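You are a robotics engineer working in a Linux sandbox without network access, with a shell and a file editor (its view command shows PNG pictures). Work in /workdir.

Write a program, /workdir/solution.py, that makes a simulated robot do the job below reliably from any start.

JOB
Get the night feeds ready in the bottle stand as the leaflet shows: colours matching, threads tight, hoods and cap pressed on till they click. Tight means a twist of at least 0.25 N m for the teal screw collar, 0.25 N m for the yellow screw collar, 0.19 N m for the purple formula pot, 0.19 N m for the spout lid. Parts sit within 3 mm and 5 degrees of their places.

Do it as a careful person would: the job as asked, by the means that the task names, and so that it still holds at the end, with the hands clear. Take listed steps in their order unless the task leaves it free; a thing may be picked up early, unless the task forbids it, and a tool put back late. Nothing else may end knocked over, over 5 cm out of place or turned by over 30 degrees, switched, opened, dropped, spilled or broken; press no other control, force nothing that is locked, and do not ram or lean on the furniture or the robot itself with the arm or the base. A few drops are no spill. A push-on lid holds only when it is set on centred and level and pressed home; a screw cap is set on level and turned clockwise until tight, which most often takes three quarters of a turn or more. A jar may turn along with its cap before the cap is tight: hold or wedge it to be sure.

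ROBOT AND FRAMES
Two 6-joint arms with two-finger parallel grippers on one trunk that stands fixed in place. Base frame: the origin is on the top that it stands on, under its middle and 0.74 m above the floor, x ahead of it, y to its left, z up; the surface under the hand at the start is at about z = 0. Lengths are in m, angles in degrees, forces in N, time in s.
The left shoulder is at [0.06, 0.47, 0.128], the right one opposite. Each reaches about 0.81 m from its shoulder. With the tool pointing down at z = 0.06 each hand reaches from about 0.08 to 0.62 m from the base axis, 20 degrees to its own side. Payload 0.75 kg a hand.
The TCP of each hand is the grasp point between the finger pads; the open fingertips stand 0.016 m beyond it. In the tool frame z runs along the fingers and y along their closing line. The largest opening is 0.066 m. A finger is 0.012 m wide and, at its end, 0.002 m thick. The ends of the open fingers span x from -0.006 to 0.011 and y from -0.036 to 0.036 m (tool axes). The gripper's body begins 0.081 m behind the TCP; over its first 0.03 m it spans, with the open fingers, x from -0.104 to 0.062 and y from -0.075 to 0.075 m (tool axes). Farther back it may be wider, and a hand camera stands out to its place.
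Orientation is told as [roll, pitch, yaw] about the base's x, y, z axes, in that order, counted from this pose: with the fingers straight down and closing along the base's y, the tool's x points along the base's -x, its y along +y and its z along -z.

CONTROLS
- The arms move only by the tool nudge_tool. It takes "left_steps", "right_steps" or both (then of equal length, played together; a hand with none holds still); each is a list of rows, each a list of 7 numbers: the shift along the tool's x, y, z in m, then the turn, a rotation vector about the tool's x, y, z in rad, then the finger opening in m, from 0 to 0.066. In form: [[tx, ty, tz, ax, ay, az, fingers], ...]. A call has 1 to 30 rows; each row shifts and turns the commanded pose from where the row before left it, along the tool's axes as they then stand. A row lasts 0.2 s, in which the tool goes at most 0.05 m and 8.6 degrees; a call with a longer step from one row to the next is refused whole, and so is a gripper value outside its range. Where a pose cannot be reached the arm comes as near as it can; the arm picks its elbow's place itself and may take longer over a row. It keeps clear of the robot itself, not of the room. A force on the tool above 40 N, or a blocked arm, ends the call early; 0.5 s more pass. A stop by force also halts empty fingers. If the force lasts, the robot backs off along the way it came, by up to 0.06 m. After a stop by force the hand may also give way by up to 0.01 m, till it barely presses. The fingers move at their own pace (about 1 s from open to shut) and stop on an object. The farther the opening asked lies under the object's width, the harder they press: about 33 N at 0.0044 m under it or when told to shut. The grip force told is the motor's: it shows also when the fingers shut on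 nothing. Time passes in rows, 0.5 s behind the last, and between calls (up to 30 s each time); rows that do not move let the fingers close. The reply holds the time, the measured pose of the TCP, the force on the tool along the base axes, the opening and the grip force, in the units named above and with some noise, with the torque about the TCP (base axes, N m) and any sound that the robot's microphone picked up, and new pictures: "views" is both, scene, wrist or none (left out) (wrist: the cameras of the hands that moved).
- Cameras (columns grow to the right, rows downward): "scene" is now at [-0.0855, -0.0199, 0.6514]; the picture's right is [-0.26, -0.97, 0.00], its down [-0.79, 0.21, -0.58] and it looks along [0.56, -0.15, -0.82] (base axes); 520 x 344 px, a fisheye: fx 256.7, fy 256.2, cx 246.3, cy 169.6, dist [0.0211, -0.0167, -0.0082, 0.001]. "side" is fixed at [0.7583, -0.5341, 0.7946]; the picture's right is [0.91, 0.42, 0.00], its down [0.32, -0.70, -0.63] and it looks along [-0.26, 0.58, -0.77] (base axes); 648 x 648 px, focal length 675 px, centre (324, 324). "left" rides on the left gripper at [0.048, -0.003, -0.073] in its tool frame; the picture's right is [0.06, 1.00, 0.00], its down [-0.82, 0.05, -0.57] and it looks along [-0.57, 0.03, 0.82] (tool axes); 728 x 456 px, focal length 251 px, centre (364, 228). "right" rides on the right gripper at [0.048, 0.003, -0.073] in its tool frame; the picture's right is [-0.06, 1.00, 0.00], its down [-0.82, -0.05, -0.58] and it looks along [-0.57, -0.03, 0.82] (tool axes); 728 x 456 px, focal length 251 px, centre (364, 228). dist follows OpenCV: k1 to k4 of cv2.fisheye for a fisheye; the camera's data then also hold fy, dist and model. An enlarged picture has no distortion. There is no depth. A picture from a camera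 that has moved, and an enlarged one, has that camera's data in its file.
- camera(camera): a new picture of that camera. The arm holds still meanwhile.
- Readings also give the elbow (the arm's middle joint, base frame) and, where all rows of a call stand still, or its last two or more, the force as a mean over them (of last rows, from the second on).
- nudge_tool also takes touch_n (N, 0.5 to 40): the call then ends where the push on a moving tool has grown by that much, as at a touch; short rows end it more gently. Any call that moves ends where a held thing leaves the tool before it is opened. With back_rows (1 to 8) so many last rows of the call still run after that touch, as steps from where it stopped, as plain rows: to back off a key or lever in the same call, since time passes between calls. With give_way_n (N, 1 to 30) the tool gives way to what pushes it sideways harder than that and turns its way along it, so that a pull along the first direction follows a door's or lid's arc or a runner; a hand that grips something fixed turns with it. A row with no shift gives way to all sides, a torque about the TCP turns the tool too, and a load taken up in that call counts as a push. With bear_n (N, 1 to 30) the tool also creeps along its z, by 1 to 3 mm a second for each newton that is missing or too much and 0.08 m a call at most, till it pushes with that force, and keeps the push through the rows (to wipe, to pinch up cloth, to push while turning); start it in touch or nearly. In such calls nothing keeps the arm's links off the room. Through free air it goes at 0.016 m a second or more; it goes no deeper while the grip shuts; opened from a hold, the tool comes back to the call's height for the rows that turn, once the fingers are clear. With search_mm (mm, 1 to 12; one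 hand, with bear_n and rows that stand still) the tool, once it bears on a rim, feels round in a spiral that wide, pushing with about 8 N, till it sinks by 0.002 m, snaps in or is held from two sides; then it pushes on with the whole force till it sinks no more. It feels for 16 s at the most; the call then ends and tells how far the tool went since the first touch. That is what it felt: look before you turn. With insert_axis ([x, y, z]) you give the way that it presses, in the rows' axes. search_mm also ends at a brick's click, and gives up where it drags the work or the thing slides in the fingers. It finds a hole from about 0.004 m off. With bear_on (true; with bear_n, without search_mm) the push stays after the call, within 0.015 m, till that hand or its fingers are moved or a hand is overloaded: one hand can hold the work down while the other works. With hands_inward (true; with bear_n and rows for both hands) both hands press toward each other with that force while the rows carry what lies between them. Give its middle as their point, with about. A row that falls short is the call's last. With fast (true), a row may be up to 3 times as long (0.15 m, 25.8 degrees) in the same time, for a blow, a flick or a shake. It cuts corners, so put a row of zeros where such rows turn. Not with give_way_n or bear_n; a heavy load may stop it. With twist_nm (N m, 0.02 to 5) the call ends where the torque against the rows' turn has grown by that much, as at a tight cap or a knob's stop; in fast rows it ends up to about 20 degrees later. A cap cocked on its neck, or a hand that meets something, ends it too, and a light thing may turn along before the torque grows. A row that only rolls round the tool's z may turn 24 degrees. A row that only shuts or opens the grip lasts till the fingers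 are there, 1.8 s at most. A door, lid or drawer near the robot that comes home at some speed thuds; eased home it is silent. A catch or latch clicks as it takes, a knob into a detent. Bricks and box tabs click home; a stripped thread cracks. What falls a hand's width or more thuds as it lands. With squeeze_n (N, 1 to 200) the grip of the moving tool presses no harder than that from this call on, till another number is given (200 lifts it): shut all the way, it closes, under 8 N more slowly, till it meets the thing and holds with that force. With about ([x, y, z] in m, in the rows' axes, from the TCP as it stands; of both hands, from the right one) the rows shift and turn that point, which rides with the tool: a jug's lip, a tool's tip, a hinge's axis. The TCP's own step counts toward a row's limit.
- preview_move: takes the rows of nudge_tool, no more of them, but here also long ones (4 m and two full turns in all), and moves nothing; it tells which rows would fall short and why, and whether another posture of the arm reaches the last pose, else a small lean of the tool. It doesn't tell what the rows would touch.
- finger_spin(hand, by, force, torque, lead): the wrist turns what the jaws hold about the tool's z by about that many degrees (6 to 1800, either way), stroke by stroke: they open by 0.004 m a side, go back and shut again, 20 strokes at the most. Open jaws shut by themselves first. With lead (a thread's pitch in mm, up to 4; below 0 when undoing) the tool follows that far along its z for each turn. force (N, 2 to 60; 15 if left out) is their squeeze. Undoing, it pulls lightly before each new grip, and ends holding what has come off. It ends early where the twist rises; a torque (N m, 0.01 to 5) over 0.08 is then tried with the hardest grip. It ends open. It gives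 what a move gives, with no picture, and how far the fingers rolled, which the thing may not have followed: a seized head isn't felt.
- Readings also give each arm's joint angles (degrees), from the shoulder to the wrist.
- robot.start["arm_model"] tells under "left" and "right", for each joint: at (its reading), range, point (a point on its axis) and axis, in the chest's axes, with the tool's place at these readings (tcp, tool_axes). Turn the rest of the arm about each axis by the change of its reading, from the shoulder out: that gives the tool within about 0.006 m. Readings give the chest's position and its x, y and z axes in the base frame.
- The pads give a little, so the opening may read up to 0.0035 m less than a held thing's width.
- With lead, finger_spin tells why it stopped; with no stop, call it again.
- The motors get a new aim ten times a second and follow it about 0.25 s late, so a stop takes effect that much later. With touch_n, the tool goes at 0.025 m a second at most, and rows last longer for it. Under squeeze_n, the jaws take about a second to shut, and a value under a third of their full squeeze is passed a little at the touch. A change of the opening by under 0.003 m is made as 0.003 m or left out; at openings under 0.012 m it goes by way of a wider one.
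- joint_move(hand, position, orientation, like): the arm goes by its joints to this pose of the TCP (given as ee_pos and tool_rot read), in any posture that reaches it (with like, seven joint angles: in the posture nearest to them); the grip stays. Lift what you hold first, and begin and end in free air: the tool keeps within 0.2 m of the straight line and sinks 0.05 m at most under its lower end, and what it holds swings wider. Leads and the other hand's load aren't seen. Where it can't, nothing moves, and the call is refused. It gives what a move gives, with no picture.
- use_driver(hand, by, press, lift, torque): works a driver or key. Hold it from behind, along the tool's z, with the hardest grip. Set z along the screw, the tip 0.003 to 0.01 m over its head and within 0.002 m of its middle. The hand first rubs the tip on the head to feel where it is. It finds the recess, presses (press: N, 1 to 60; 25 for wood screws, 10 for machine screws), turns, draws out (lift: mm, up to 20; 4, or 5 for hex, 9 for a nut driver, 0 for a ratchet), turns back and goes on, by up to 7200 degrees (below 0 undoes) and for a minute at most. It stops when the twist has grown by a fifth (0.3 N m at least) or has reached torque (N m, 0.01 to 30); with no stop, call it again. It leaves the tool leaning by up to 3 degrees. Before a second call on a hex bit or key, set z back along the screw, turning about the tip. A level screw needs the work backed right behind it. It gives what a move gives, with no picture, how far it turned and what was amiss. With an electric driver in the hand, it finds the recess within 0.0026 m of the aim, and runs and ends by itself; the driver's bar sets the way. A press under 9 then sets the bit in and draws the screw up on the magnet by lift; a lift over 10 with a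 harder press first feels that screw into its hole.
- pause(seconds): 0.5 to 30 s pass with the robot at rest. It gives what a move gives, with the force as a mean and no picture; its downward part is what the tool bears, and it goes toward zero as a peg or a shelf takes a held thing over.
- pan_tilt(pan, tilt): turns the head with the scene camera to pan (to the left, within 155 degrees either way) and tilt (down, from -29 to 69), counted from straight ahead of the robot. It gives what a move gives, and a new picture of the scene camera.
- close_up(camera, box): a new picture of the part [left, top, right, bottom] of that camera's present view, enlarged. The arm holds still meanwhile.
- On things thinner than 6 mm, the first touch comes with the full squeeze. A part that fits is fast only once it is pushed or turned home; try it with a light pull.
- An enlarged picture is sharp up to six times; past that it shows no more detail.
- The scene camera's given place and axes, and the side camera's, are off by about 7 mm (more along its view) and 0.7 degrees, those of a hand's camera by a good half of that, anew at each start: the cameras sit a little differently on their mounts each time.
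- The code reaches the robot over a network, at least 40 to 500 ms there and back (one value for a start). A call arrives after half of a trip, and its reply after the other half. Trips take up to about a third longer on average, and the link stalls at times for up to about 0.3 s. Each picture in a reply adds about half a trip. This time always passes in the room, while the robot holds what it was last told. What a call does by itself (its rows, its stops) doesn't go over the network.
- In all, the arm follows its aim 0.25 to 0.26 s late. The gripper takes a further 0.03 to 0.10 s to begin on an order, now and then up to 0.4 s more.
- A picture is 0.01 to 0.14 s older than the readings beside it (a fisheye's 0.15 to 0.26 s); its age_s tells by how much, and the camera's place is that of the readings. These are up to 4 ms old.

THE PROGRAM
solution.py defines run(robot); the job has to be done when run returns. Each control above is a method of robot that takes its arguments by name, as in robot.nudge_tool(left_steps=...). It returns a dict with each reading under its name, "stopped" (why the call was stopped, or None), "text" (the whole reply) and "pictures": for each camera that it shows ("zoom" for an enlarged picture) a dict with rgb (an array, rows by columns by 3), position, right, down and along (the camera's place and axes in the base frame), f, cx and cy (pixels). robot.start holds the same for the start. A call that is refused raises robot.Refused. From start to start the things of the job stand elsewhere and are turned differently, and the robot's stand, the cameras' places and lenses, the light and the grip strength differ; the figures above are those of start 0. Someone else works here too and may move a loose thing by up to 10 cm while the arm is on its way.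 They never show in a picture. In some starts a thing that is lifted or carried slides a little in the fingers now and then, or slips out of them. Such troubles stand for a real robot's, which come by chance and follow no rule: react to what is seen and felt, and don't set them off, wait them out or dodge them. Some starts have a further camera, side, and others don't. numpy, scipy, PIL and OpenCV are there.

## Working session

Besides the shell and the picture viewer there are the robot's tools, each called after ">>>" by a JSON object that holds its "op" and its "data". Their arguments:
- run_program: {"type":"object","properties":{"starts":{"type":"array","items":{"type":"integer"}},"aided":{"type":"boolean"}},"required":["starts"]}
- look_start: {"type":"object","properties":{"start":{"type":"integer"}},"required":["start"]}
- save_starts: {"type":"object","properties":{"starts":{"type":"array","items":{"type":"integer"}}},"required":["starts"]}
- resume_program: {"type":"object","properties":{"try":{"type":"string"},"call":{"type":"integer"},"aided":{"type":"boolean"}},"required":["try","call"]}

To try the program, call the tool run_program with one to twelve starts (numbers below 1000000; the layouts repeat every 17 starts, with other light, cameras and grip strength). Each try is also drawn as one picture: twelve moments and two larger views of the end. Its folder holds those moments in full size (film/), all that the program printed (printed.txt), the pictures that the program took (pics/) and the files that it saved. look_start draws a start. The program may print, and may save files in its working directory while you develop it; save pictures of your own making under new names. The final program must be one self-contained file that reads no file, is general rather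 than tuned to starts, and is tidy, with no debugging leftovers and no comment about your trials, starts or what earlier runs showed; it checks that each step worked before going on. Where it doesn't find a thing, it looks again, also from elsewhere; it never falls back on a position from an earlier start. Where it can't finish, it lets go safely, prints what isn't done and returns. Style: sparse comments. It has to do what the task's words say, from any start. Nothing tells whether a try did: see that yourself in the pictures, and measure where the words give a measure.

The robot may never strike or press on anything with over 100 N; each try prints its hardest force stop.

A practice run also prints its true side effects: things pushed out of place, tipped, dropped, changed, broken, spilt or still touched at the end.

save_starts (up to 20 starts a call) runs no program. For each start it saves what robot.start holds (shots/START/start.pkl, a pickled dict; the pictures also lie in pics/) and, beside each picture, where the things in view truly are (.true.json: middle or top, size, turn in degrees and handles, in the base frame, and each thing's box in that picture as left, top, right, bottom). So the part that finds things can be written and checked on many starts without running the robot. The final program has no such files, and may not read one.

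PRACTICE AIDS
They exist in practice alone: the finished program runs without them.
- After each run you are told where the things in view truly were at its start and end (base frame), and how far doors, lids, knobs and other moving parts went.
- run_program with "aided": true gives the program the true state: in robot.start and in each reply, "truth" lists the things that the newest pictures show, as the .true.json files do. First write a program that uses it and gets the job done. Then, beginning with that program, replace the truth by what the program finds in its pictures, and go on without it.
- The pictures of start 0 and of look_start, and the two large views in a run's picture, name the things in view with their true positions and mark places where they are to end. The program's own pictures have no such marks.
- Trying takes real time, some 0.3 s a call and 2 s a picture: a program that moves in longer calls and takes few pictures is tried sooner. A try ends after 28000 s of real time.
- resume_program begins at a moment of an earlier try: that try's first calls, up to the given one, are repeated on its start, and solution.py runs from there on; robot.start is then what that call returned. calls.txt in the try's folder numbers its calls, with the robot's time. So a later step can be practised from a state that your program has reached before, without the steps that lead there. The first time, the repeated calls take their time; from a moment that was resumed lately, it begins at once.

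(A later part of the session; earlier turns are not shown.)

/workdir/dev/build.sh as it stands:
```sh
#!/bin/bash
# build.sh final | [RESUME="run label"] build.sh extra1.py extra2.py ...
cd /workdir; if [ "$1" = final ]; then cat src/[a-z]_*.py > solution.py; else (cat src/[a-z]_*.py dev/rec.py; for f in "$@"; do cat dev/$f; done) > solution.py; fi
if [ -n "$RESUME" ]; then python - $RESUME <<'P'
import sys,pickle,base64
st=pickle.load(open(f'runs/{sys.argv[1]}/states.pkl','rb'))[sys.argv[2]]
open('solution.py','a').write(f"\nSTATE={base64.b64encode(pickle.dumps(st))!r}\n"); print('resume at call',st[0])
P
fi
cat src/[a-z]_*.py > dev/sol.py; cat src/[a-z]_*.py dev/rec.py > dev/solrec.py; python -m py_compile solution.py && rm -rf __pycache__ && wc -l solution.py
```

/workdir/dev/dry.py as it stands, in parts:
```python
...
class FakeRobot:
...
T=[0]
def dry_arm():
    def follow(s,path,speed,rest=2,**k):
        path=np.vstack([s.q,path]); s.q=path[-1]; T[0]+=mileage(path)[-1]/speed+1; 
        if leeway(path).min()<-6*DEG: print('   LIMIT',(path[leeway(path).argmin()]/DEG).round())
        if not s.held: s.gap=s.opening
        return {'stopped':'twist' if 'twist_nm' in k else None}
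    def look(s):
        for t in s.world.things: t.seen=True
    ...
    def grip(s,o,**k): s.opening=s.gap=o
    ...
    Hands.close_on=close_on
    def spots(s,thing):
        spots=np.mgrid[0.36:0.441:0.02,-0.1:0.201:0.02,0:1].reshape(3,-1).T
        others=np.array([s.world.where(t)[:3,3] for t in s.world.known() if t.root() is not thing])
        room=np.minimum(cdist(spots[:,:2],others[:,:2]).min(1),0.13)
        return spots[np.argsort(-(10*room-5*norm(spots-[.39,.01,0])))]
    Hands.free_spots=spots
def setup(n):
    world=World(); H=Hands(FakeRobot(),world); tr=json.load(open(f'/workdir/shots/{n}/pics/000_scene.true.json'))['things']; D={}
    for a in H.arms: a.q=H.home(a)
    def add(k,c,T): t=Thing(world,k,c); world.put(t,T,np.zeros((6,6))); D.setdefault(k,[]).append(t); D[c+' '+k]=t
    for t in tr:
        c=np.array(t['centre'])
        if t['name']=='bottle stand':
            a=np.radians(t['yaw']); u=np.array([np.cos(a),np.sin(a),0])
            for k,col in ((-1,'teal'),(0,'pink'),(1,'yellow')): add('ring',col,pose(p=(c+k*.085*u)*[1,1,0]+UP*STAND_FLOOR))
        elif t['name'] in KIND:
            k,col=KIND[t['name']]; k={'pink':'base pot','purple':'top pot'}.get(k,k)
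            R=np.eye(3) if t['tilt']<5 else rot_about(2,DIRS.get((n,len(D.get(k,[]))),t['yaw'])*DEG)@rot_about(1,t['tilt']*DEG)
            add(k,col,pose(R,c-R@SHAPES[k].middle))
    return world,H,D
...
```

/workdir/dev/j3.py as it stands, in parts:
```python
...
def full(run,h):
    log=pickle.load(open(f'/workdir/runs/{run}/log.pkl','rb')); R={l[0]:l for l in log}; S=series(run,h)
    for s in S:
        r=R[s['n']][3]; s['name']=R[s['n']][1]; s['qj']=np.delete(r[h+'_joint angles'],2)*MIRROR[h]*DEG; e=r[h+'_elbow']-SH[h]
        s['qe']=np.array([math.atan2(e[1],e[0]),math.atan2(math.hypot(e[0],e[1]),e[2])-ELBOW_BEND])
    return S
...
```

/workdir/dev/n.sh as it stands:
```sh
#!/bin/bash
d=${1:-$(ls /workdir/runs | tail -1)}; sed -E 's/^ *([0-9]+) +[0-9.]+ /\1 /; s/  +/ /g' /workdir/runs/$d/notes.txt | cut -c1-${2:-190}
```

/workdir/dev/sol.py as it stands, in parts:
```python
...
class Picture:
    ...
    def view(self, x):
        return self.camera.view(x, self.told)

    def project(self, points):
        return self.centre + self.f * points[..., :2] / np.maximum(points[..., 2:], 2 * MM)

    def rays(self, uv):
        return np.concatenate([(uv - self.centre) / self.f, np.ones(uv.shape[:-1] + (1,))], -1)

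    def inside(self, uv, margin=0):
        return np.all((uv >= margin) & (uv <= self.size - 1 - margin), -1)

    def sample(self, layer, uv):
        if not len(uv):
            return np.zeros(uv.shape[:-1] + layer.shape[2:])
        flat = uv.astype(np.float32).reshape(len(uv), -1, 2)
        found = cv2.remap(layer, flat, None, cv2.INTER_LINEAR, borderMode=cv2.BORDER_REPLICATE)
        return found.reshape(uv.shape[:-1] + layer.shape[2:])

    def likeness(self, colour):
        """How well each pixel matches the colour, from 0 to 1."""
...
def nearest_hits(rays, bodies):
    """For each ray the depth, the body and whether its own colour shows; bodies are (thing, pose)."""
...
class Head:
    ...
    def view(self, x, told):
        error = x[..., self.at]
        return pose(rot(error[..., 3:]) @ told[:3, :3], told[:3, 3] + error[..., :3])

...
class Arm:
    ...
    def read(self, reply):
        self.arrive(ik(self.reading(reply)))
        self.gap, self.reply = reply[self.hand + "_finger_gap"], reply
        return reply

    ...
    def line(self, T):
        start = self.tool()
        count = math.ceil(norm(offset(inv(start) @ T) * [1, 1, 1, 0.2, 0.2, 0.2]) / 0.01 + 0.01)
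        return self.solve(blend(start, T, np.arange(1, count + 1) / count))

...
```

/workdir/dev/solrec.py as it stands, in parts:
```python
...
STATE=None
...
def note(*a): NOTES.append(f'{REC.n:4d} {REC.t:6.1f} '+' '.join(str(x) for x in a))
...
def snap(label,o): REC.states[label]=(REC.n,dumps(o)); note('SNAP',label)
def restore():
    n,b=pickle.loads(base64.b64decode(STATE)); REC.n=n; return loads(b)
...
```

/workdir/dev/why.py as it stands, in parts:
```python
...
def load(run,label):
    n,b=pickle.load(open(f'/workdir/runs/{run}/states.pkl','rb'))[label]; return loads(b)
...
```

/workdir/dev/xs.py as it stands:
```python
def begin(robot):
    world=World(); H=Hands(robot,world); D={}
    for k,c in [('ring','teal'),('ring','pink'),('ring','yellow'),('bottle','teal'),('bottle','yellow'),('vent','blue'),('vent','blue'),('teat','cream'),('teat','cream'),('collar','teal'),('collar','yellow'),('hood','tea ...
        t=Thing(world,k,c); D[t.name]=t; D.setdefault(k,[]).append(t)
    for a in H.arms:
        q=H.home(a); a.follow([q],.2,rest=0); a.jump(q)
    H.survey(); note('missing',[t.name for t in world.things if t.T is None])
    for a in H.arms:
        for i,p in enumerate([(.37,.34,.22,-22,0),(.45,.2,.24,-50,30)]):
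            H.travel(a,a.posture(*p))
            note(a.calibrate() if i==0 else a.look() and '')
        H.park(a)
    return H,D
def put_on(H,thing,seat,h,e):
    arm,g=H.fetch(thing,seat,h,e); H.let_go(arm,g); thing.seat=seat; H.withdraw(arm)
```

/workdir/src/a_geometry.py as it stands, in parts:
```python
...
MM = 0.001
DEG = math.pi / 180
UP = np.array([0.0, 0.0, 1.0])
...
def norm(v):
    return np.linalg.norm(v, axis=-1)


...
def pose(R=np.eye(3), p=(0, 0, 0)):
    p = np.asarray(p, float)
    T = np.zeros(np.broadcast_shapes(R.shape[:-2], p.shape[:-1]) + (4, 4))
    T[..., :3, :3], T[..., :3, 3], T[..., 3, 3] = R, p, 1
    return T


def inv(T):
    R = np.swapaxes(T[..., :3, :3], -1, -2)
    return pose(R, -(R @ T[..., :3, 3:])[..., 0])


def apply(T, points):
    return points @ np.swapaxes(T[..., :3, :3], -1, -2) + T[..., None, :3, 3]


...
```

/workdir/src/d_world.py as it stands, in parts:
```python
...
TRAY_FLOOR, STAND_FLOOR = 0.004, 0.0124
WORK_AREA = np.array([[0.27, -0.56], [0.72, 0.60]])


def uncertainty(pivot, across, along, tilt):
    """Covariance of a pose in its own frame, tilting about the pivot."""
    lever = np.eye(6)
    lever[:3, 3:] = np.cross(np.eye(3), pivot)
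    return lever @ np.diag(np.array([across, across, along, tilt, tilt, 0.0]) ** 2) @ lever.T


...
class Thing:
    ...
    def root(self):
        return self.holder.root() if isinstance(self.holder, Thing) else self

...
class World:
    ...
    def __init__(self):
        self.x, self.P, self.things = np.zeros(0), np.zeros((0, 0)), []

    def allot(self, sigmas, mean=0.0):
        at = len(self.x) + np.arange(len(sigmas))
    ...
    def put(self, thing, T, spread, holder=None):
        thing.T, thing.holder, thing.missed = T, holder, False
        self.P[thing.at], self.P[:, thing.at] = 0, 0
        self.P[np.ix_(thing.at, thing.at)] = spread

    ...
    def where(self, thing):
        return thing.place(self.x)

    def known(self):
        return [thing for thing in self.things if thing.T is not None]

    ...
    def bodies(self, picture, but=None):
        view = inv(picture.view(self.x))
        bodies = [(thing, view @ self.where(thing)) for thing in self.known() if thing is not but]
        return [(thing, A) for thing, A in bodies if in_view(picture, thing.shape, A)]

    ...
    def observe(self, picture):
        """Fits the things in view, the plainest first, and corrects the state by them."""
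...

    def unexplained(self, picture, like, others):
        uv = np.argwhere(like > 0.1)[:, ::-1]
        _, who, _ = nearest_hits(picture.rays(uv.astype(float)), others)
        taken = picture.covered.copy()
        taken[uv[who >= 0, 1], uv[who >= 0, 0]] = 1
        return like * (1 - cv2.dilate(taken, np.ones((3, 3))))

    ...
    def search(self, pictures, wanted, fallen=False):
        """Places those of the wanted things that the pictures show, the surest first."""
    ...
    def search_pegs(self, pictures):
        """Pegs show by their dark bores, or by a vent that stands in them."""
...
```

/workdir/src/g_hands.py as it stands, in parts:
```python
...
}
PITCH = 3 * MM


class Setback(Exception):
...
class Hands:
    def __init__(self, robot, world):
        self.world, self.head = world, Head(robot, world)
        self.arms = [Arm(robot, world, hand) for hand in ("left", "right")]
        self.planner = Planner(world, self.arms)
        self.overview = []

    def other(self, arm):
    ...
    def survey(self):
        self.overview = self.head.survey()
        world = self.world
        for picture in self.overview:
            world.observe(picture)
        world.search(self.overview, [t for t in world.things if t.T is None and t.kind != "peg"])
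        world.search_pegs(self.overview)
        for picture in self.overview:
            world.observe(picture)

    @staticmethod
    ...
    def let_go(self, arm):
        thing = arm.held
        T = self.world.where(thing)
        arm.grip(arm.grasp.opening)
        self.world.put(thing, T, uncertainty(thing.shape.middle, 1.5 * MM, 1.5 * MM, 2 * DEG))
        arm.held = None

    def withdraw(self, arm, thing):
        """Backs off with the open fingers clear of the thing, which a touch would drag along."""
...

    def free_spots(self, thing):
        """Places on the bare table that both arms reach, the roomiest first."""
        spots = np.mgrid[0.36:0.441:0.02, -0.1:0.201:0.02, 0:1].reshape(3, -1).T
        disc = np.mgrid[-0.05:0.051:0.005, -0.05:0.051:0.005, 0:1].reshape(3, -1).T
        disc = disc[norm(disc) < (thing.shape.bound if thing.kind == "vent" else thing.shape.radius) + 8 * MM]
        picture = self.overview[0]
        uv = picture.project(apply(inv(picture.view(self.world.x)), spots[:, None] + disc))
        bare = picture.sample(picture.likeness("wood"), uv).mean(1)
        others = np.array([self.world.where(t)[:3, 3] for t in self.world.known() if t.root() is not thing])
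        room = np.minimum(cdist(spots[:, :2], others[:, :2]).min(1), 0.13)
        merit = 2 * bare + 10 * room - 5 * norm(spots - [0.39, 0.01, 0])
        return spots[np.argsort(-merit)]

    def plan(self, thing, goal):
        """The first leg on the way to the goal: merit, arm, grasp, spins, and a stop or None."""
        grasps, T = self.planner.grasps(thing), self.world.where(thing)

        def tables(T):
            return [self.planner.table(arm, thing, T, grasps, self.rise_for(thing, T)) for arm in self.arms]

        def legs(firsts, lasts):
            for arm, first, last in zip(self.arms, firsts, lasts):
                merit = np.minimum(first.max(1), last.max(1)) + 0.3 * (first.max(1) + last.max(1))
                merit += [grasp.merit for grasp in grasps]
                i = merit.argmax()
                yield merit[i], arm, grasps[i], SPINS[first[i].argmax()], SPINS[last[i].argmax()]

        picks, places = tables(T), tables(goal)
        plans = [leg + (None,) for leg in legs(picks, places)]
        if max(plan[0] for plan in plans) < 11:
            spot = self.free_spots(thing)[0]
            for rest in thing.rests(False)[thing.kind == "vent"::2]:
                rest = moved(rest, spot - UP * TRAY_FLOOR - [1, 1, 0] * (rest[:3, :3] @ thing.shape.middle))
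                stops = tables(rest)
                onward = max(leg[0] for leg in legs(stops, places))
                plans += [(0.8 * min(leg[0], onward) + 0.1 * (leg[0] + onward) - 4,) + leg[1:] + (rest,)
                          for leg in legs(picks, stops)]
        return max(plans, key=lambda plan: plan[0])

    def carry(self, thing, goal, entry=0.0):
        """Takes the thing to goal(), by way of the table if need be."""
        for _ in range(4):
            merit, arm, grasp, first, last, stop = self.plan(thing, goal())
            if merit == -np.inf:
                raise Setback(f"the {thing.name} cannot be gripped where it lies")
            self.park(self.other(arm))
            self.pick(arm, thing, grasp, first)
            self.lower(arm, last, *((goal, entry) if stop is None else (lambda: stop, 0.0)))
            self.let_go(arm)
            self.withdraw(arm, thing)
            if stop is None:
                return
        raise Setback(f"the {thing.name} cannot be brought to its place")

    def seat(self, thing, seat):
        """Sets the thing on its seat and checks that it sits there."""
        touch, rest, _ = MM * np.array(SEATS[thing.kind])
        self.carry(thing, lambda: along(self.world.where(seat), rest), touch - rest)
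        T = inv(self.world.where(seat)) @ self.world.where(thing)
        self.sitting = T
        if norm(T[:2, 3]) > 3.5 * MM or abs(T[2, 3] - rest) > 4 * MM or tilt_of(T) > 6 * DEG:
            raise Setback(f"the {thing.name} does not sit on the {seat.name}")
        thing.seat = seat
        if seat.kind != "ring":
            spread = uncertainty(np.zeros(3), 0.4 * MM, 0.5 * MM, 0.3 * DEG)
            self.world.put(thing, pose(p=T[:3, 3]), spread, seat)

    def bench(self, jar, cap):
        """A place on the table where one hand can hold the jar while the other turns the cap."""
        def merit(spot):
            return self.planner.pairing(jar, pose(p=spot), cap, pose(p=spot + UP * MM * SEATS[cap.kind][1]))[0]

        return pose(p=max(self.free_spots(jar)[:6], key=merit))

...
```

```bash
cd /workdir/dev && python - <<'E'
import cv2,json,numpy as np,pickle
ims=[]
for n in range(17):
    st=pickle.load(open(f'/workdir/shots/{n}/start.pkl','rb')); P=st['pictures']
    if 'side' not in P: c=None
    p=P.get('side') or P['scene']
    X,Y=np.meshgrid(np.arange(.72,.26,-.002),np.arange(.5,-.5,-.002),indexing='ij'); W=np.stack([X,Y,0*X+.004],-1)-np.array(p['position'])
    C=W@np.array([p['right'],p['down'],p['along']]).T
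    if 'side' in P: uv=np.array([p['cx'],p['cy']])+p['f']*C[...,:2]/C[...,2:]
    else:
        r=np.linalg.norm(C[...,:2],axis=-1,keepdims=True); th=np.arctan2(r,C[...,2:]); uv=np.array([p['cx'],p['cy']])+p['f']*th*C[...,:2]/r
    im=cv2.remap(p['rgb'][...,::-1].copy(),uv.astype(np.float32),None,cv2.INTER_LINEAR)
    for x in (.3,.4,.5,.6): cv2.line(im,(0,int((.72-x)/.002)),(8,int((.72-x)/.002)),(0,0,255),1)
    for y in (-.2,0,.2): cv2.line(im,(int((.5-y)/.002),220),(int((.5-y)/.002),230),(0,0,255),1)
    cv2.putText(im,str(n),(5,20),0,.7,(0,0,255),2); ims.append(im)
ims.append(ims[0]*0)
cv2.imwrite('m.png',np.vstack([np.hstack(ims[i:i+3]) for i in range(0,18,3)]))
E
```

```text
(no output)
```

View /workdir/dev/m.png

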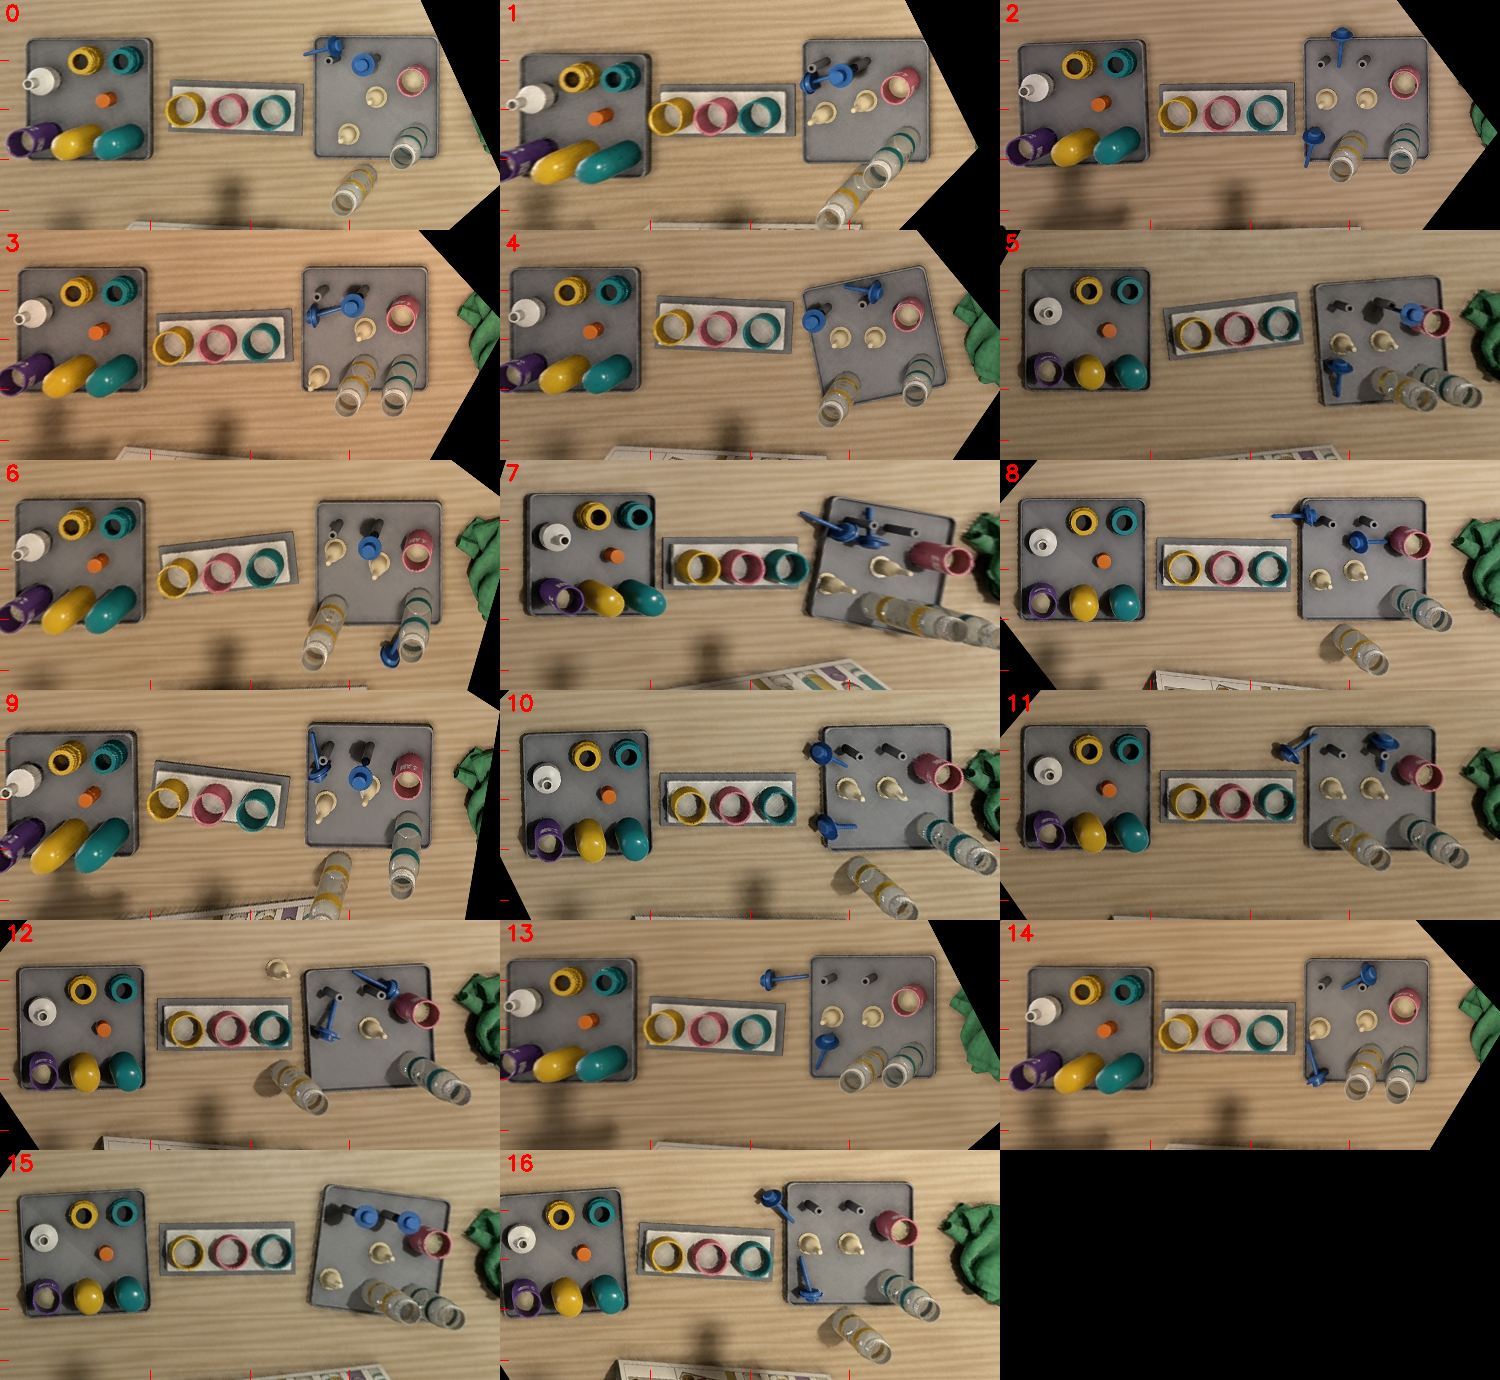

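```bash
cd /workdir && python - <<'E'
p='src/g_hands.py'; s=open(p).read()
i=s.index('    def free_spots'); j=s.index('    def plan(')
s=s[:i]+'''    def free_spots(self, thing, near):
        """Places on the bare table, those that are roomy and near first."""
        spots = np.mgrid[0.36:0.441:0.02, -0.3:0.301:0.02, 0:1].reshape(3, -1).T
        disc = np.mgrid[-0.05:0.051:0.005, -0.05:0.051:0.005, 0:1].reshape(3, -1).T
        disc = disc[norm(disc) < (thing.shape.bound if thing.kind == "vent" else thing.shape.radius) + 8 * MM]
        bare = self.world.bare(spots[:, None] + disc).mean(1)
        others = np.array([self.world.where(t)[:3, 3] for t in self.world.known() if t.root() is not thing])
        room = np.minimum(cdist(spots[:, :2], others[:, :2]).min(1), 0.13)
        return spots[np.argsort(5 * norm(spots - near) - 2 * bare - 10 * room)]

'''+s[j:]
s=s.replace('''        if max(plan[0] for plan in plans) < 11:
            spot = self.free_spots(thing)[0]
            for rest in''','''        for near in (BENCH, BENCH + [0, math.copysign(0.2, T[1, 3]), 0]):
            if max(plan[0] for plan in plans) > 11:
                break
            spot = self.free_spots(thing, near)[0]
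            for rest in''').replace("self.free_spots(jar)[:6]","self.free_spots(jar, BENCH)[:6]")
s=s.replace("PITCH = 3 * MM\n","PITCH = 3 * MM\nBENCH = np.array([0.39, 0.01, 0.0])\n")
s=s.replace('''        self.overview = []
''','').replace('''        self.overview = self.head.survey()
        world = self.world
        for picture in self.overview:
            world.observe(picture)
        world.search(self.overview, [t for t in world.things if t.T is None and t.kind != "peg"])
        world.search_pegs(self.overview)
        for picture in self.overview:
            world.observe(picture)
''','''        world, pictures = self.world, self.head.survey()
        for picture in pictures:
            world.observe(picture)
        world.search(pictures, [t for t in world.things if t.T is None and t.kind != "peg"])
        world.search_pegs(pictures)
        for picture in pictures:
            world.observe(picture)
            world.map_table(picture)
''')
s=s.replace('''    def carry(self, thing, goal, entry=0.0):
        """Takes the thing to goal(), by way of the table if need be."""''','''    def carry(self, thing, goal, entry=0.0, then=None):
        """Takes the thing to goal(), by way of the table if need be, and does more there."""''').replace('''            self.let_go(arm)
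            self.withdraw(arm, thing)
            if stop is None:''','''            if then and stop is None:
                then(arm)
            self.let_go(arm)
            self.withdraw(arm, thing)
            if stop is None:''').replace('''    def seat(self, thing, seat):''','''    def seat(self, thing, seat, then=None):''').replace("touch - rest)","touch - rest, then)")
open(p,'w').write(s)
p='src/d_world.py'; s=open(p).read()
s=s.replace('''        self.x, self.P, self.things = np.zeros(0), np.zeros((0, 0)), []
''','''        self.x, self.P, self.things = np.zeros(0), np.zeros((0, 0)), []
        self.wood = np.full(TABLE_GRID.shape[:2], 0.8)
''').replace('''WORK_AREA = np.array([[0.27, -0.56], [0.72, 0.60]])
''','''WORK_AREA = np.array([[0.27, -0.56], [0.72, 0.60]])
TABLE_GRID = np.mgrid[0.3:0.5:0.005, -0.36:0.36:0.005, 0:1][..., 0].transpose(1, 2, 0)
''').replace('''    def unexplained(self''','''    def map_table(self, picture):
        """Notes where a picture shows the bare wooden table, and where it does not."""
        points = apply(inv(picture.view(self.x)), TABLE_GRID.reshape(-1, 3))
        uv = picture.project(points)
        shown = picture.inside(uv) & (nearest_hits(picture.rays(uv), self.bodies(picture))[1] < 0)
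        self.wood.flat[shown] = picture.sample(picture.likeness("wood"), uv[shown, None])[:, 0]

    def bare(self, points):
        cells = np.rint((points - TABLE_GRID[0, 0])[..., :2] / 0.005).astype(int)
        return self.wood[cells[..., 0], cells[..., 1]]

    def unexplained(self''')
open(p,'w').write(s)
s=open('dev/dry.py').read()
i=s.index('    def spots('); j=s.index('def setup')
s=s[:i]+s[j:]
open('dev/dry.py','w').write(s)
E
cat > dev/y1.py <<'E'
def press_test(H,thing,seat):
    def go(arm):
        W=H.world; snap('press '+thing.name,(H,DD))
        arm.grip(0.0,squeeze_n=200); q=arm.q.copy()
        for F in (5,10,15,20,25,29):
            r=arm.follow([q],.03,rest=3,wrench=np.r_[-F*UP,0,0,0]); arm.look()
            note('  PRESS',F,(inv(W.where(seat))@W.where(thing))[:3,3]/MM)
            if 'click' in r['text']: break
        arm.follow([arm.q],.03)
    return go
def main(robot):
    global DD
    if STATE: H,D,k0=restore()
    else: H,D=begin(robot); k0=0
    DD=D; W=H.world
    B=[D['teal bottle'],D['yellow bottle']]; P=D['pink base pot']; U=D['purple top pot']; L=D['white lid']
    def bench(j,c): T=H.bench(j,c); note('BENCH',T[:2,3]*100); H.carry(j,lambda:T)
    def seat(t,s,then=None):
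        try: H.seat(t,s,then)
        except Setback as e:
            if 'does not sit' not in str(e) or t.kind in('bottle','vent','teat','collar'): raise
            note('IGNORED',e); W.put(t,pose(p=H.sitting[:3,3]),uncertainty(np.zeros(3),.4*MM,.5*MM,.3*DEG),s); t.seat=s
    def screw(c,j,tw): H.screw(c,j,tw); note('SCREWED',c.fast,c.T[:3,3]/MM)
    S=[(seat,b,D[b.colour+' ring']) for b in B]+[(bench,B[1],D['yellow collar'])]+[(seat,v,b) for v,b in zip(D['vent'],B)]+[(seat,t,v) for t,v in zip(D['teat'],D['vent'])]
    for b in B[::-1]: c=D[b.colour+' collar']; S+=[(bench,b,c)]*(b is B[0])+[(seat,c,b),(screw,c,b,.35),(seat,b,D[b.colour+' ring'])]
    S+=[(seat,D[b.colour+' hood'],D[b.colour+' collar'],press_test(H,D[b.colour+' hood'],D[b.colour+' collar'])) for b in B]
    S+=[(bench,P,U),(seat,U,P),(screw,U,P,.28),(seat,L,U),(screw,L,P,.28),(seat,P,D['pink ring']),(seat,D['orange cap'],L,press_test(H,D['orange cap'],L))]
    for k,(f,*a) in enumerate(S):
        if k>=k0: snap(f's{k}',(H,D,k)); f(*a)
E
dev/build.sh xs.py y1.py; cd dev; python dry.py 8 | cut -c1-300
```

```text
1687 solution.py

== 8
bottle:r35w40(24) bottle:r30w40S(20) bottle:l35w40(25) [38. -2.]bottle:l35w40(25) vent:r50w8(14) vent:r100w8S(6 13s) vent:r35w23(22) teat:r35w31(21) teat:r25w31(22) collar:l30w55(20) [ l60 r35 90 (32)] bottle:l35w54(24) [38.  4.]bottle:r35w54(22) collar:l30w55(20) [ r70 l35 112 (32)] bottle:r35w55(2
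  !! the pink base pot cannot be gripped where it lies
[36.  0.]pot:l0w54(-inf) 
  !! the pink base pot cannot be gripped where it lies
pot:l20w54F(3) [ 0 (-inf)] 
  !! there is no room to turn the purple top pot
lid:l45w21(21) [ 0 (-inf)] 
  !! there is no room to turn the white lid
pot:l45w21(21) cap:l30w28(21) time 494 61
```

>>> {"op": "run_program", "data": {"starts": [15,0], "aided": true}}

```text
start 15: the program ran to its end; ended at 797 s after 420 calls; force stops 0; side effects: none; picture: runs/022_start15/film.png
truly, at the start (base frame, m): bottle stand middle [0.529, 0.058, 0.018], turned 90.0 degrees; teal feeding bottle middle [0.432, -0.312, 0.054], turned 82.0 degrees; vent tube middle [0.598, -0.254, 0.045], turned -8.0 degrees; silicone teat middle [0.52, -0.243, 0.024], turned -8.0 degrees; yellow feeding bottle middle [0.443, -0.232, 0.054], turned 122.0 degrees; vent tube middle [0.609, -0.174, 0.045], turned -8.0 degrees; silicone teat middle [0.469, -0.144, 0.024], turned -69.0 degrees; pink formula pot middle [0.548, -0.328, 0.025], turned 82.0 degrees; teal screw collar middle [0.604, 0.264, 0.014], turned 3.0 degrees; teal bottle hood middle [0.448, 0.256, 0.031], turned 3.0 degrees; yellow screw collar middle [0.6, 0.344, 0.014], turned 3.0 degrees; yellow bottle hood middle [0.444, 0.336, 0.031], turned 3.0 degrees; purple formula pot middle [0.448, 0.416, 0.029], turned 93.0 degrees; spout lid middle [0.557, 0.422, 0.023], turned 93.0 degrees; spout cap middle [0.524, 0.3, 0.012], turned 3.0 degrees; night feed leaflet middle [0.182, -0.045, 0.133], turned 96.0 degrees
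truly, at the end (base frame, m): bottle stand middle [0.529, 0.058, 0.018], turned 90.0 degrees; teal feeding bottle middle [0.381, 0.028, 0.05], turned 138.0 degrees; vent tube middle [0.528, 0.143, 0.084], turned 49.0 degrees; silicone teat middle [0.527, 0.142, 0.134], turned 44.0 degrees; yellow feeding bottle middle [0.528, 0.142, 0.062], turned 164.0 degrees; vent tube middle [0.382, 0.028, 0.073], turned -19.0 degrees; silicone teat middle [0.382, 0.027, 0.122], turned -79.0 degrees; pink formula pot middle [0.548, -0.328, 0.025], turned 82.0 degrees; teal screw collar middle [0.382, 0.026, 0.109], turned -41.0 degrees; teal bottle hood middle [0.448, 0.256, 0.031], turned 3.0 degrees; yellow screw collar middle [0.528, 0.142, 0.109], turned -32.0 degrees; yellow bottle hood middle [0.444, 0.336, 0.031], turned 3.0 degrees; purple formula pot middle [0.448, 0.416, 0.029], turned 93.0 degrees; spout lid middle [0.557, 0.422, 0.023], turned 93.0 degrees; spout cap middle [0.524, 0.3, 0.012], turned 3.0 degrees; night feed leaflet middle [0.182, -0.045, 0.133], turned 96.0 degrees
ast):
  File "solution.py", line 1641, in run
    try: main(REC)
         ~~~~^^^^^
  File "solution.py", line 1687, in main
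    if k>=k0: snap(f's{k}',(H,D,k)); f(*a)
                                     ~^^^^
  File "solution.py", line 1677, in seat
    try: H.seat(t,s,then)
         ~~~~~~^^^^^^^^^^
  File "solution.py", line 1628, in seat2
    try: return seat(s,thing,*a,**k)
                ~~~~^^^^^^^^^^^^^^^^
  File "solution.py", line 1507, in seat
    raise Setback(f"the {thing.name} does not sit on the {seat.name}")
<run_path>.Setback: the teal collar does not sit on the teal bottle

start 0: the program ran to its end; ended at 608 s after 308 calls; force stops 0; side effects: feed yellow bottle is still touched; feed yellow collar is still touched; picture: runs/022_start0/film.png
truly, at the start (base frame, m): bottle stand middle [0.509, 0.038, 0.018], turned 88.0 degrees; teal feeding bottle middle [0.453, -0.326, 0.054], turned 90.0 degrees; vent tube middle [0.609, -0.247, 0.045], turned 0.0 degrees; silicone teat middle [0.531, -0.247, 0.024], turned 0.0 degrees; yellow feeding bottle middle [0.369, -0.22, 0.05], turned -65.0 degrees; vent tube middle [0.627, -0.145, 0.021], turned 16.0 degrees; silicone teat middle [0.458, -0.191, 0.024], turned -10.0 degrees; pink formula pot middle [0.57, -0.327, 0.025], turned 90.0 degrees; teal screw collar middle [0.606, 0.25, 0.014], turned 0.0 degrees; teal bottle hood middle [0.45, 0.25, 0.031], turned 0.0 degrees; yellow screw collar middle [0.606, 0.33, 0.014], turned 0.0 degrees; yellow bottle hood middle [0.45, 0.33, 0.031], turned 0.0 degrees; purple formula pot middle [0.458, 0.41, 0.029], turned 90.0 degrees; spout lid middle [0.567, 0.41, 0.023], turned 90.0 degrees; spout cap middle [0.528, 0.29, 0.012], turned 0.0 degrees; night feed leaflet middle [0.177, 0.04, 0.133], turned 87.0 degrees
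truly, at the end (base frame, m): bottle stand middle [0.509, 0.038, 0.018], turned 88.0 degrees; teal feeding bottle middle [0.507, -0.047, 0.062], turned 113.0 degrees; vent tube middle [0.506, -0.048, 0.085], turned 23.0 degrees; silicone teat middle [0.507, -0.047, 0.134], turned 59.0 degrees; yellow feeding bottle middle [0.363, -0.009, 0.051], turned -48.0 degrees; vent tube middle [0.362, -0.01, 0.074], turned 152.0 degrees; silicone teat middle [0.36, -0.012, 0.123], turned -2.0 degrees; pink formula pot middle [0.57, -0.327, 0.025], turned 90.0 degrees; teal screw collar middle [0.606, 0.25, 0.014], turned 0.0 degrees; teal bottle hood middle [0.45, 0.25, 0.031], turned 0.0 degrees; yellow screw collar middle [0.361, -0.011, 0.099], turned -55.0 degrees; yellow bottle hood middle [0.45, 0.33, 0.031], turned 0.0 degrees; purple formula pot middle [0.458, 0.41, 0.029], turned 90.0 degrees; spout lid middle [0.567, 0.41, 0.023], turned 90.0 degrees; spout cap middle [0.528, 0.29, 0.012], turned 0.0 degrees; silicone mat middle [0.509, 0.038, 0.002], turned 88.0 degrees
ame,np.round(r[0]),[(x[0].hand,round(x[1].angle/DEG),round(x[2]/DEG)) for x in r[1:3] if x],round(r[3]/DEG)); return screw(s,cap,jar,*a,**k)
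                                                                                                                                           ~~~~~^^^^^^^^^^^^^^^^^^
  File "solution.py", line 1534, in screw
    self.close_on(arm, cap, HARDEST)
    ~~~~~~~~~~~~~^^^^^^^^^^^^^^^^^^^
  File "solution.py", line 1385, in close_on
    raise Setback(f"the fingers did not close on the {thing.name}")
<run_path>.Setback: the fingers did not close on the yellow collar
```

```bash
cd /workdir && grep -nE "PLAN|SITS|SCREW|stroke|TEXT|SNAP|BENCH|grip 0.0 .*200" runs/022_start15/notes.txt | sed -E 's/^[0-9]+: *//; s/  +/ /g' | cut -c1-170; dev/n.sh 022_start15 230 | tail -42 | head -24
```

```text
18 38.0 SNAP s0
18 38.0 PLAN teal bottle right 35 w40 23.0
41 76.0 SITS teal bottle [1.5 -0.5 0.6] 0.3
41 76.0 SNAP s1
41 76.0 PLAN yellow bottle right 30 w40 stop 20.0
61 107.9 PLAN yellow bottle left 35 w40 25.0
87 154.1 SITS yellow bottle [-0.9 0.1 -0.3] 0.4
87 154.1 SNAP s2
87 154.1 BENCH [36.0 2.0]
87 154.1 PLAN yellow bottle left 35 w40 25.0
111 190.7 SNAP s3
111 190.7 PLAN blue vent right 45 w23 23.0
135 233.7 SITS blue vent [0.6 -0.6 31.6] 0.5
135 233.7 SNAP s4
135 233.7 PLAN blue vent right 35 w23 24.0
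157 270.3 SITS blue vent [0.6 0.2 31.6] 0.8
157 270.3 SNAP s5
157 270.3 PLAN cream teat right 35 w31 21.0
182 313.0 SITS cream teat [-2.4 2.1 69.7] 2.8
182 313.0 SNAP s6
182 313.0 PLAN cream teat right 25 w31 22.0
206 350.9 SITS cream teat [-0.5 -0.8 69.9] 0.5
206 350.9 SNAP s7
206 350.9 PLAN yellow collar left 25 w55 19.0
226 389.4 SITS yellow collar [-0.2 -0.6 93.4] 0.6
226 389.4 SNAP s8
226 389.4 SCREW yellow collar 33.0 [('right', 70, 90), ('left', 35, 330)] 120
237 415.4 grip 0.0 {'squeeze_n': 200} 0.0528 29.3
246 431.5 grip 0.0 {'squeeze_n': 200} 0.0548 28.8
248 441.4 stroke -121 off [3.5 2.3 -0.6] f [-7.7 3.8 7.6] [0.04, -0.1, 0.18] [-0.16, 0.04, 0.09] 0.0548
254 454.1 grip 0.0 {'squeeze_n': 200} 0.0545 29.0
256 464.1 stroke -121 off [3.4 2.1 -1.2] f [-7.9 3.3 6.3] [-0.21, -0.12, 0.25] [0.08, 0.18, -0.01] 0.0545
263 478.3 grip 0.0 {'squeeze_n': 200} 0.0545 29.0
265 488.2 stroke -121 off [4.5 0.8 -1.0] f [-7.9 3.2 7.6] [-0.18, -0.11, 0.19] [-0.05, 0.15, 0.17] 0.0545
272 502.2 grip 0.0 {'squeeze_n': 200} 0.0541 28.9
274 512.9 stroke -121 off [5.0 1.6 -1.0] f [-7.2 3.2 8.0] [-0.15, -0.14, 0.22] [-0.1, 0.17, 0.11] 0.0541
281 527.3 grip 0.0 {'squeeze_n': 200} 0.0538 28.9
283 538.8 stroke -121 off [5.4 1.2 -1.5] f [-5.7 2.7 8.2] [-0.12, 0.06, 0.04] [-0.07, 0.19, 0.1] 0.0535
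290 552.9 grip 0.0 {'squeeze_n': 200} 0.0531 28.9
292 563.2 TEXT stopped in row 7 (left hand): the torque grew by the amount asked; the commanded pose is now the measured one ['stopped in row 7 (left hand): the torque gr
292 563.2 stroke -118 off [3.5 1.1 -0.6] f [7.9 -5.8 3.9] [0.4, 0.07, -0.2] [0.0, -0.08, 0.02] 0.0531
300 579.7 grip 0.0 {'squeeze_n': 200} 0.0502 29.1
301 587.8 TEXT stopped in row 23 (left hand): the held thing left the tool; the commanded pose is now the measured one ['stopped in row 23 (left hand): the held thing lef
301 587.8 stroke -67 off [-6.4 -6.6 11.0] f [-1.7 1.8 -0.5] [-0.04, -0.03, -0.02] [-0.22, 0.01, -0.03] 0.0
317 613.1 SCREWED True [-0.0 -0.0 88.2]
317 613.1 SNAP s9
317 613.1 PLAN yellow bottle left 35 w55 24.0
352 672.8 SITS yellow bottle [-1.5 0.0 0.0] 1.3
352 672.8 SNAP s10
352 672.8 BENCH [38.0 2.0]
352 672.8 PLAN teal bottle right 35 w54 22.0
386 735.6 SNAP s11
386 735.6 PLAN teal collar left 30 w55 20.0
420 796.7 SITS teal collar [-1.0 -1.3 99.2] 11.4
396 trim [2.2 4.9 -2.1] [1.3 -0.1 -0.3] -> [-0.1 3.7 -2.6] [0.9 0.6 -0.6] [ 0 1 0 1 -1 -1]
397 trim [-0.1 3.7 -2.6] [0.9 0.6 -0.6] -> [0.2 3.1 -2.3] [0.9 0.4 -1.0] [ 0 1 0 1 1 -1]
398 trim [0.2 3.1 -2.3] [0.9 0.4 -1.0] -> [-0.6 0.7 -2.5] [0.4 0.7 -1.4] [ 0 1 0 1 1 -1]
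399 trim [-0.6 0.7 -2.5] [0.4 0.7 -1.4] -> [0.3 1.1 -1.7] [0.4 0.4 -1.4] [0 1 0 1 1 1]
400 grip 0.0464 {'squeeze_n': 25} 0.0531 22.6
401 glide 30.0 left [-0.8 2.2 -6.6] f [0.8 -0.5 -5.4]
402 look collar s0.80/172 t1.0 true[605, 259, 51] err[-4.2 -4.4 0.1] T1 y3 | teat UNSEEN s0.85/112 t0.8 true[381, 27, 122] err[-5.0 -2.9 -0.2] T0 y-78 
404 look collar s0.81/168 t0.6 true[383, 26, 171] err[-5.4 -2.7 0.3] T1 y-34 | teat s0.72/69 t0.8 true[381, 27, 122] err[-5.0 -2.8 -0.3] T0 y-78 
405 trim [-1.7 1.7 -8.1] [0.6 0.4 -0.0] -> [-1.5 1.1 -8.1] [0.7 0.5 -0.4] [ 0 0 1 -1 -1 1]
406 trim [-1.5 1.1 -8.1] [0.7 0.5 -0.4] -> [-2.2 0.5 -5.8] [0.9 1.2 -0.2] [ 0 0 1 -1 -1 1]
407 trim [-2.2 0.5 -5.8] [0.9 1.2 -0.2] -> [-1.5 -0.5 -3.7] [0.5 0.8 -0.3] [ 0 1 0 -1 1 1]
408 trim [-1.5 -0.5 -3.7] [0.5 0.8 -0.3] -> [-1.6 -0.2 -3.8] [0.4 0.7 -0.2] [ 0 1 0 -1 1 1]
409 glide 47.0 left [-2.7 1.8 -6.8] f [0.6 -0.3 3.4]
410 look collar s0.79/169 t0.9 true[384, 26, 127] err[-4.9 -2.6 -0.1] T1 y-33 | teat s0.59/79 t0.7 true[381, 27, 122] err[-5.0 -2.8 -0.3] T0 y-78 
411 trim [-3.2 1.6 -6.9] [0.8 0.5 -0.0] -> [-1.2 1.2 -5.7] [0.9 0.4 0.2] [ 0 0 1 -1 -1 1]
412 trim [-1.2 1.2 -5.7] [0.9 0.4 0.2] -> [-1.2 1.1 -3.8] [0.4 0.2 0.1] [ 0 1 0 -1 1 1]
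413 trim [-1.2 1.1 -3.8] [0.4 0.2 0.1] -> [-2.3 1.0 -4.1] [0.2 0.3 0.0] [ 0 1 0 -1 1 1]
414 trim [-2.3 1.0 -4.1] [0.2 0.3 0.0] -> [-2.2 1.0 -2.9] [-0.2 -0.0 0.1] [ 0 1 0 -1 1 1]
415 glide 22.1 left [-3.6 4.0 -11.5] f [2.3 -1.6 8.8]
416 look collar s0.73/118 t1.9 true[385, 24, 113] err[-4.6 -2.6 -0.9] T2 y-33 | teat s0.75/60 t0.6 true[382, 25, 122] err[-6.0 -1.0 -0.3] T1 y-79 
417 grip 0.066 {} 0.066 0.1
418 look collar s0.59/135 t9.5 true[382, 26, 109] err[-3.7 -4.7 -1.1] T16 y-41 | teat s0.77/58 t0.8 true[382, 27, 122] err[-5.7 -3.0 -0.2] T0 y-79 
419 glide 60.0 left [-1.5 0.9 -6.1] f [7.0 -8.0 0.2]
420 look collar s0.83/102 t11.7 true[382, 26, 109] err[-3.8 -4.3 -1.0] T16 y-41 | teat s0.83/45 t0.7 true[382, 27, 122] err[-5.6 -3.0 -0.1] T0 y-79 
```

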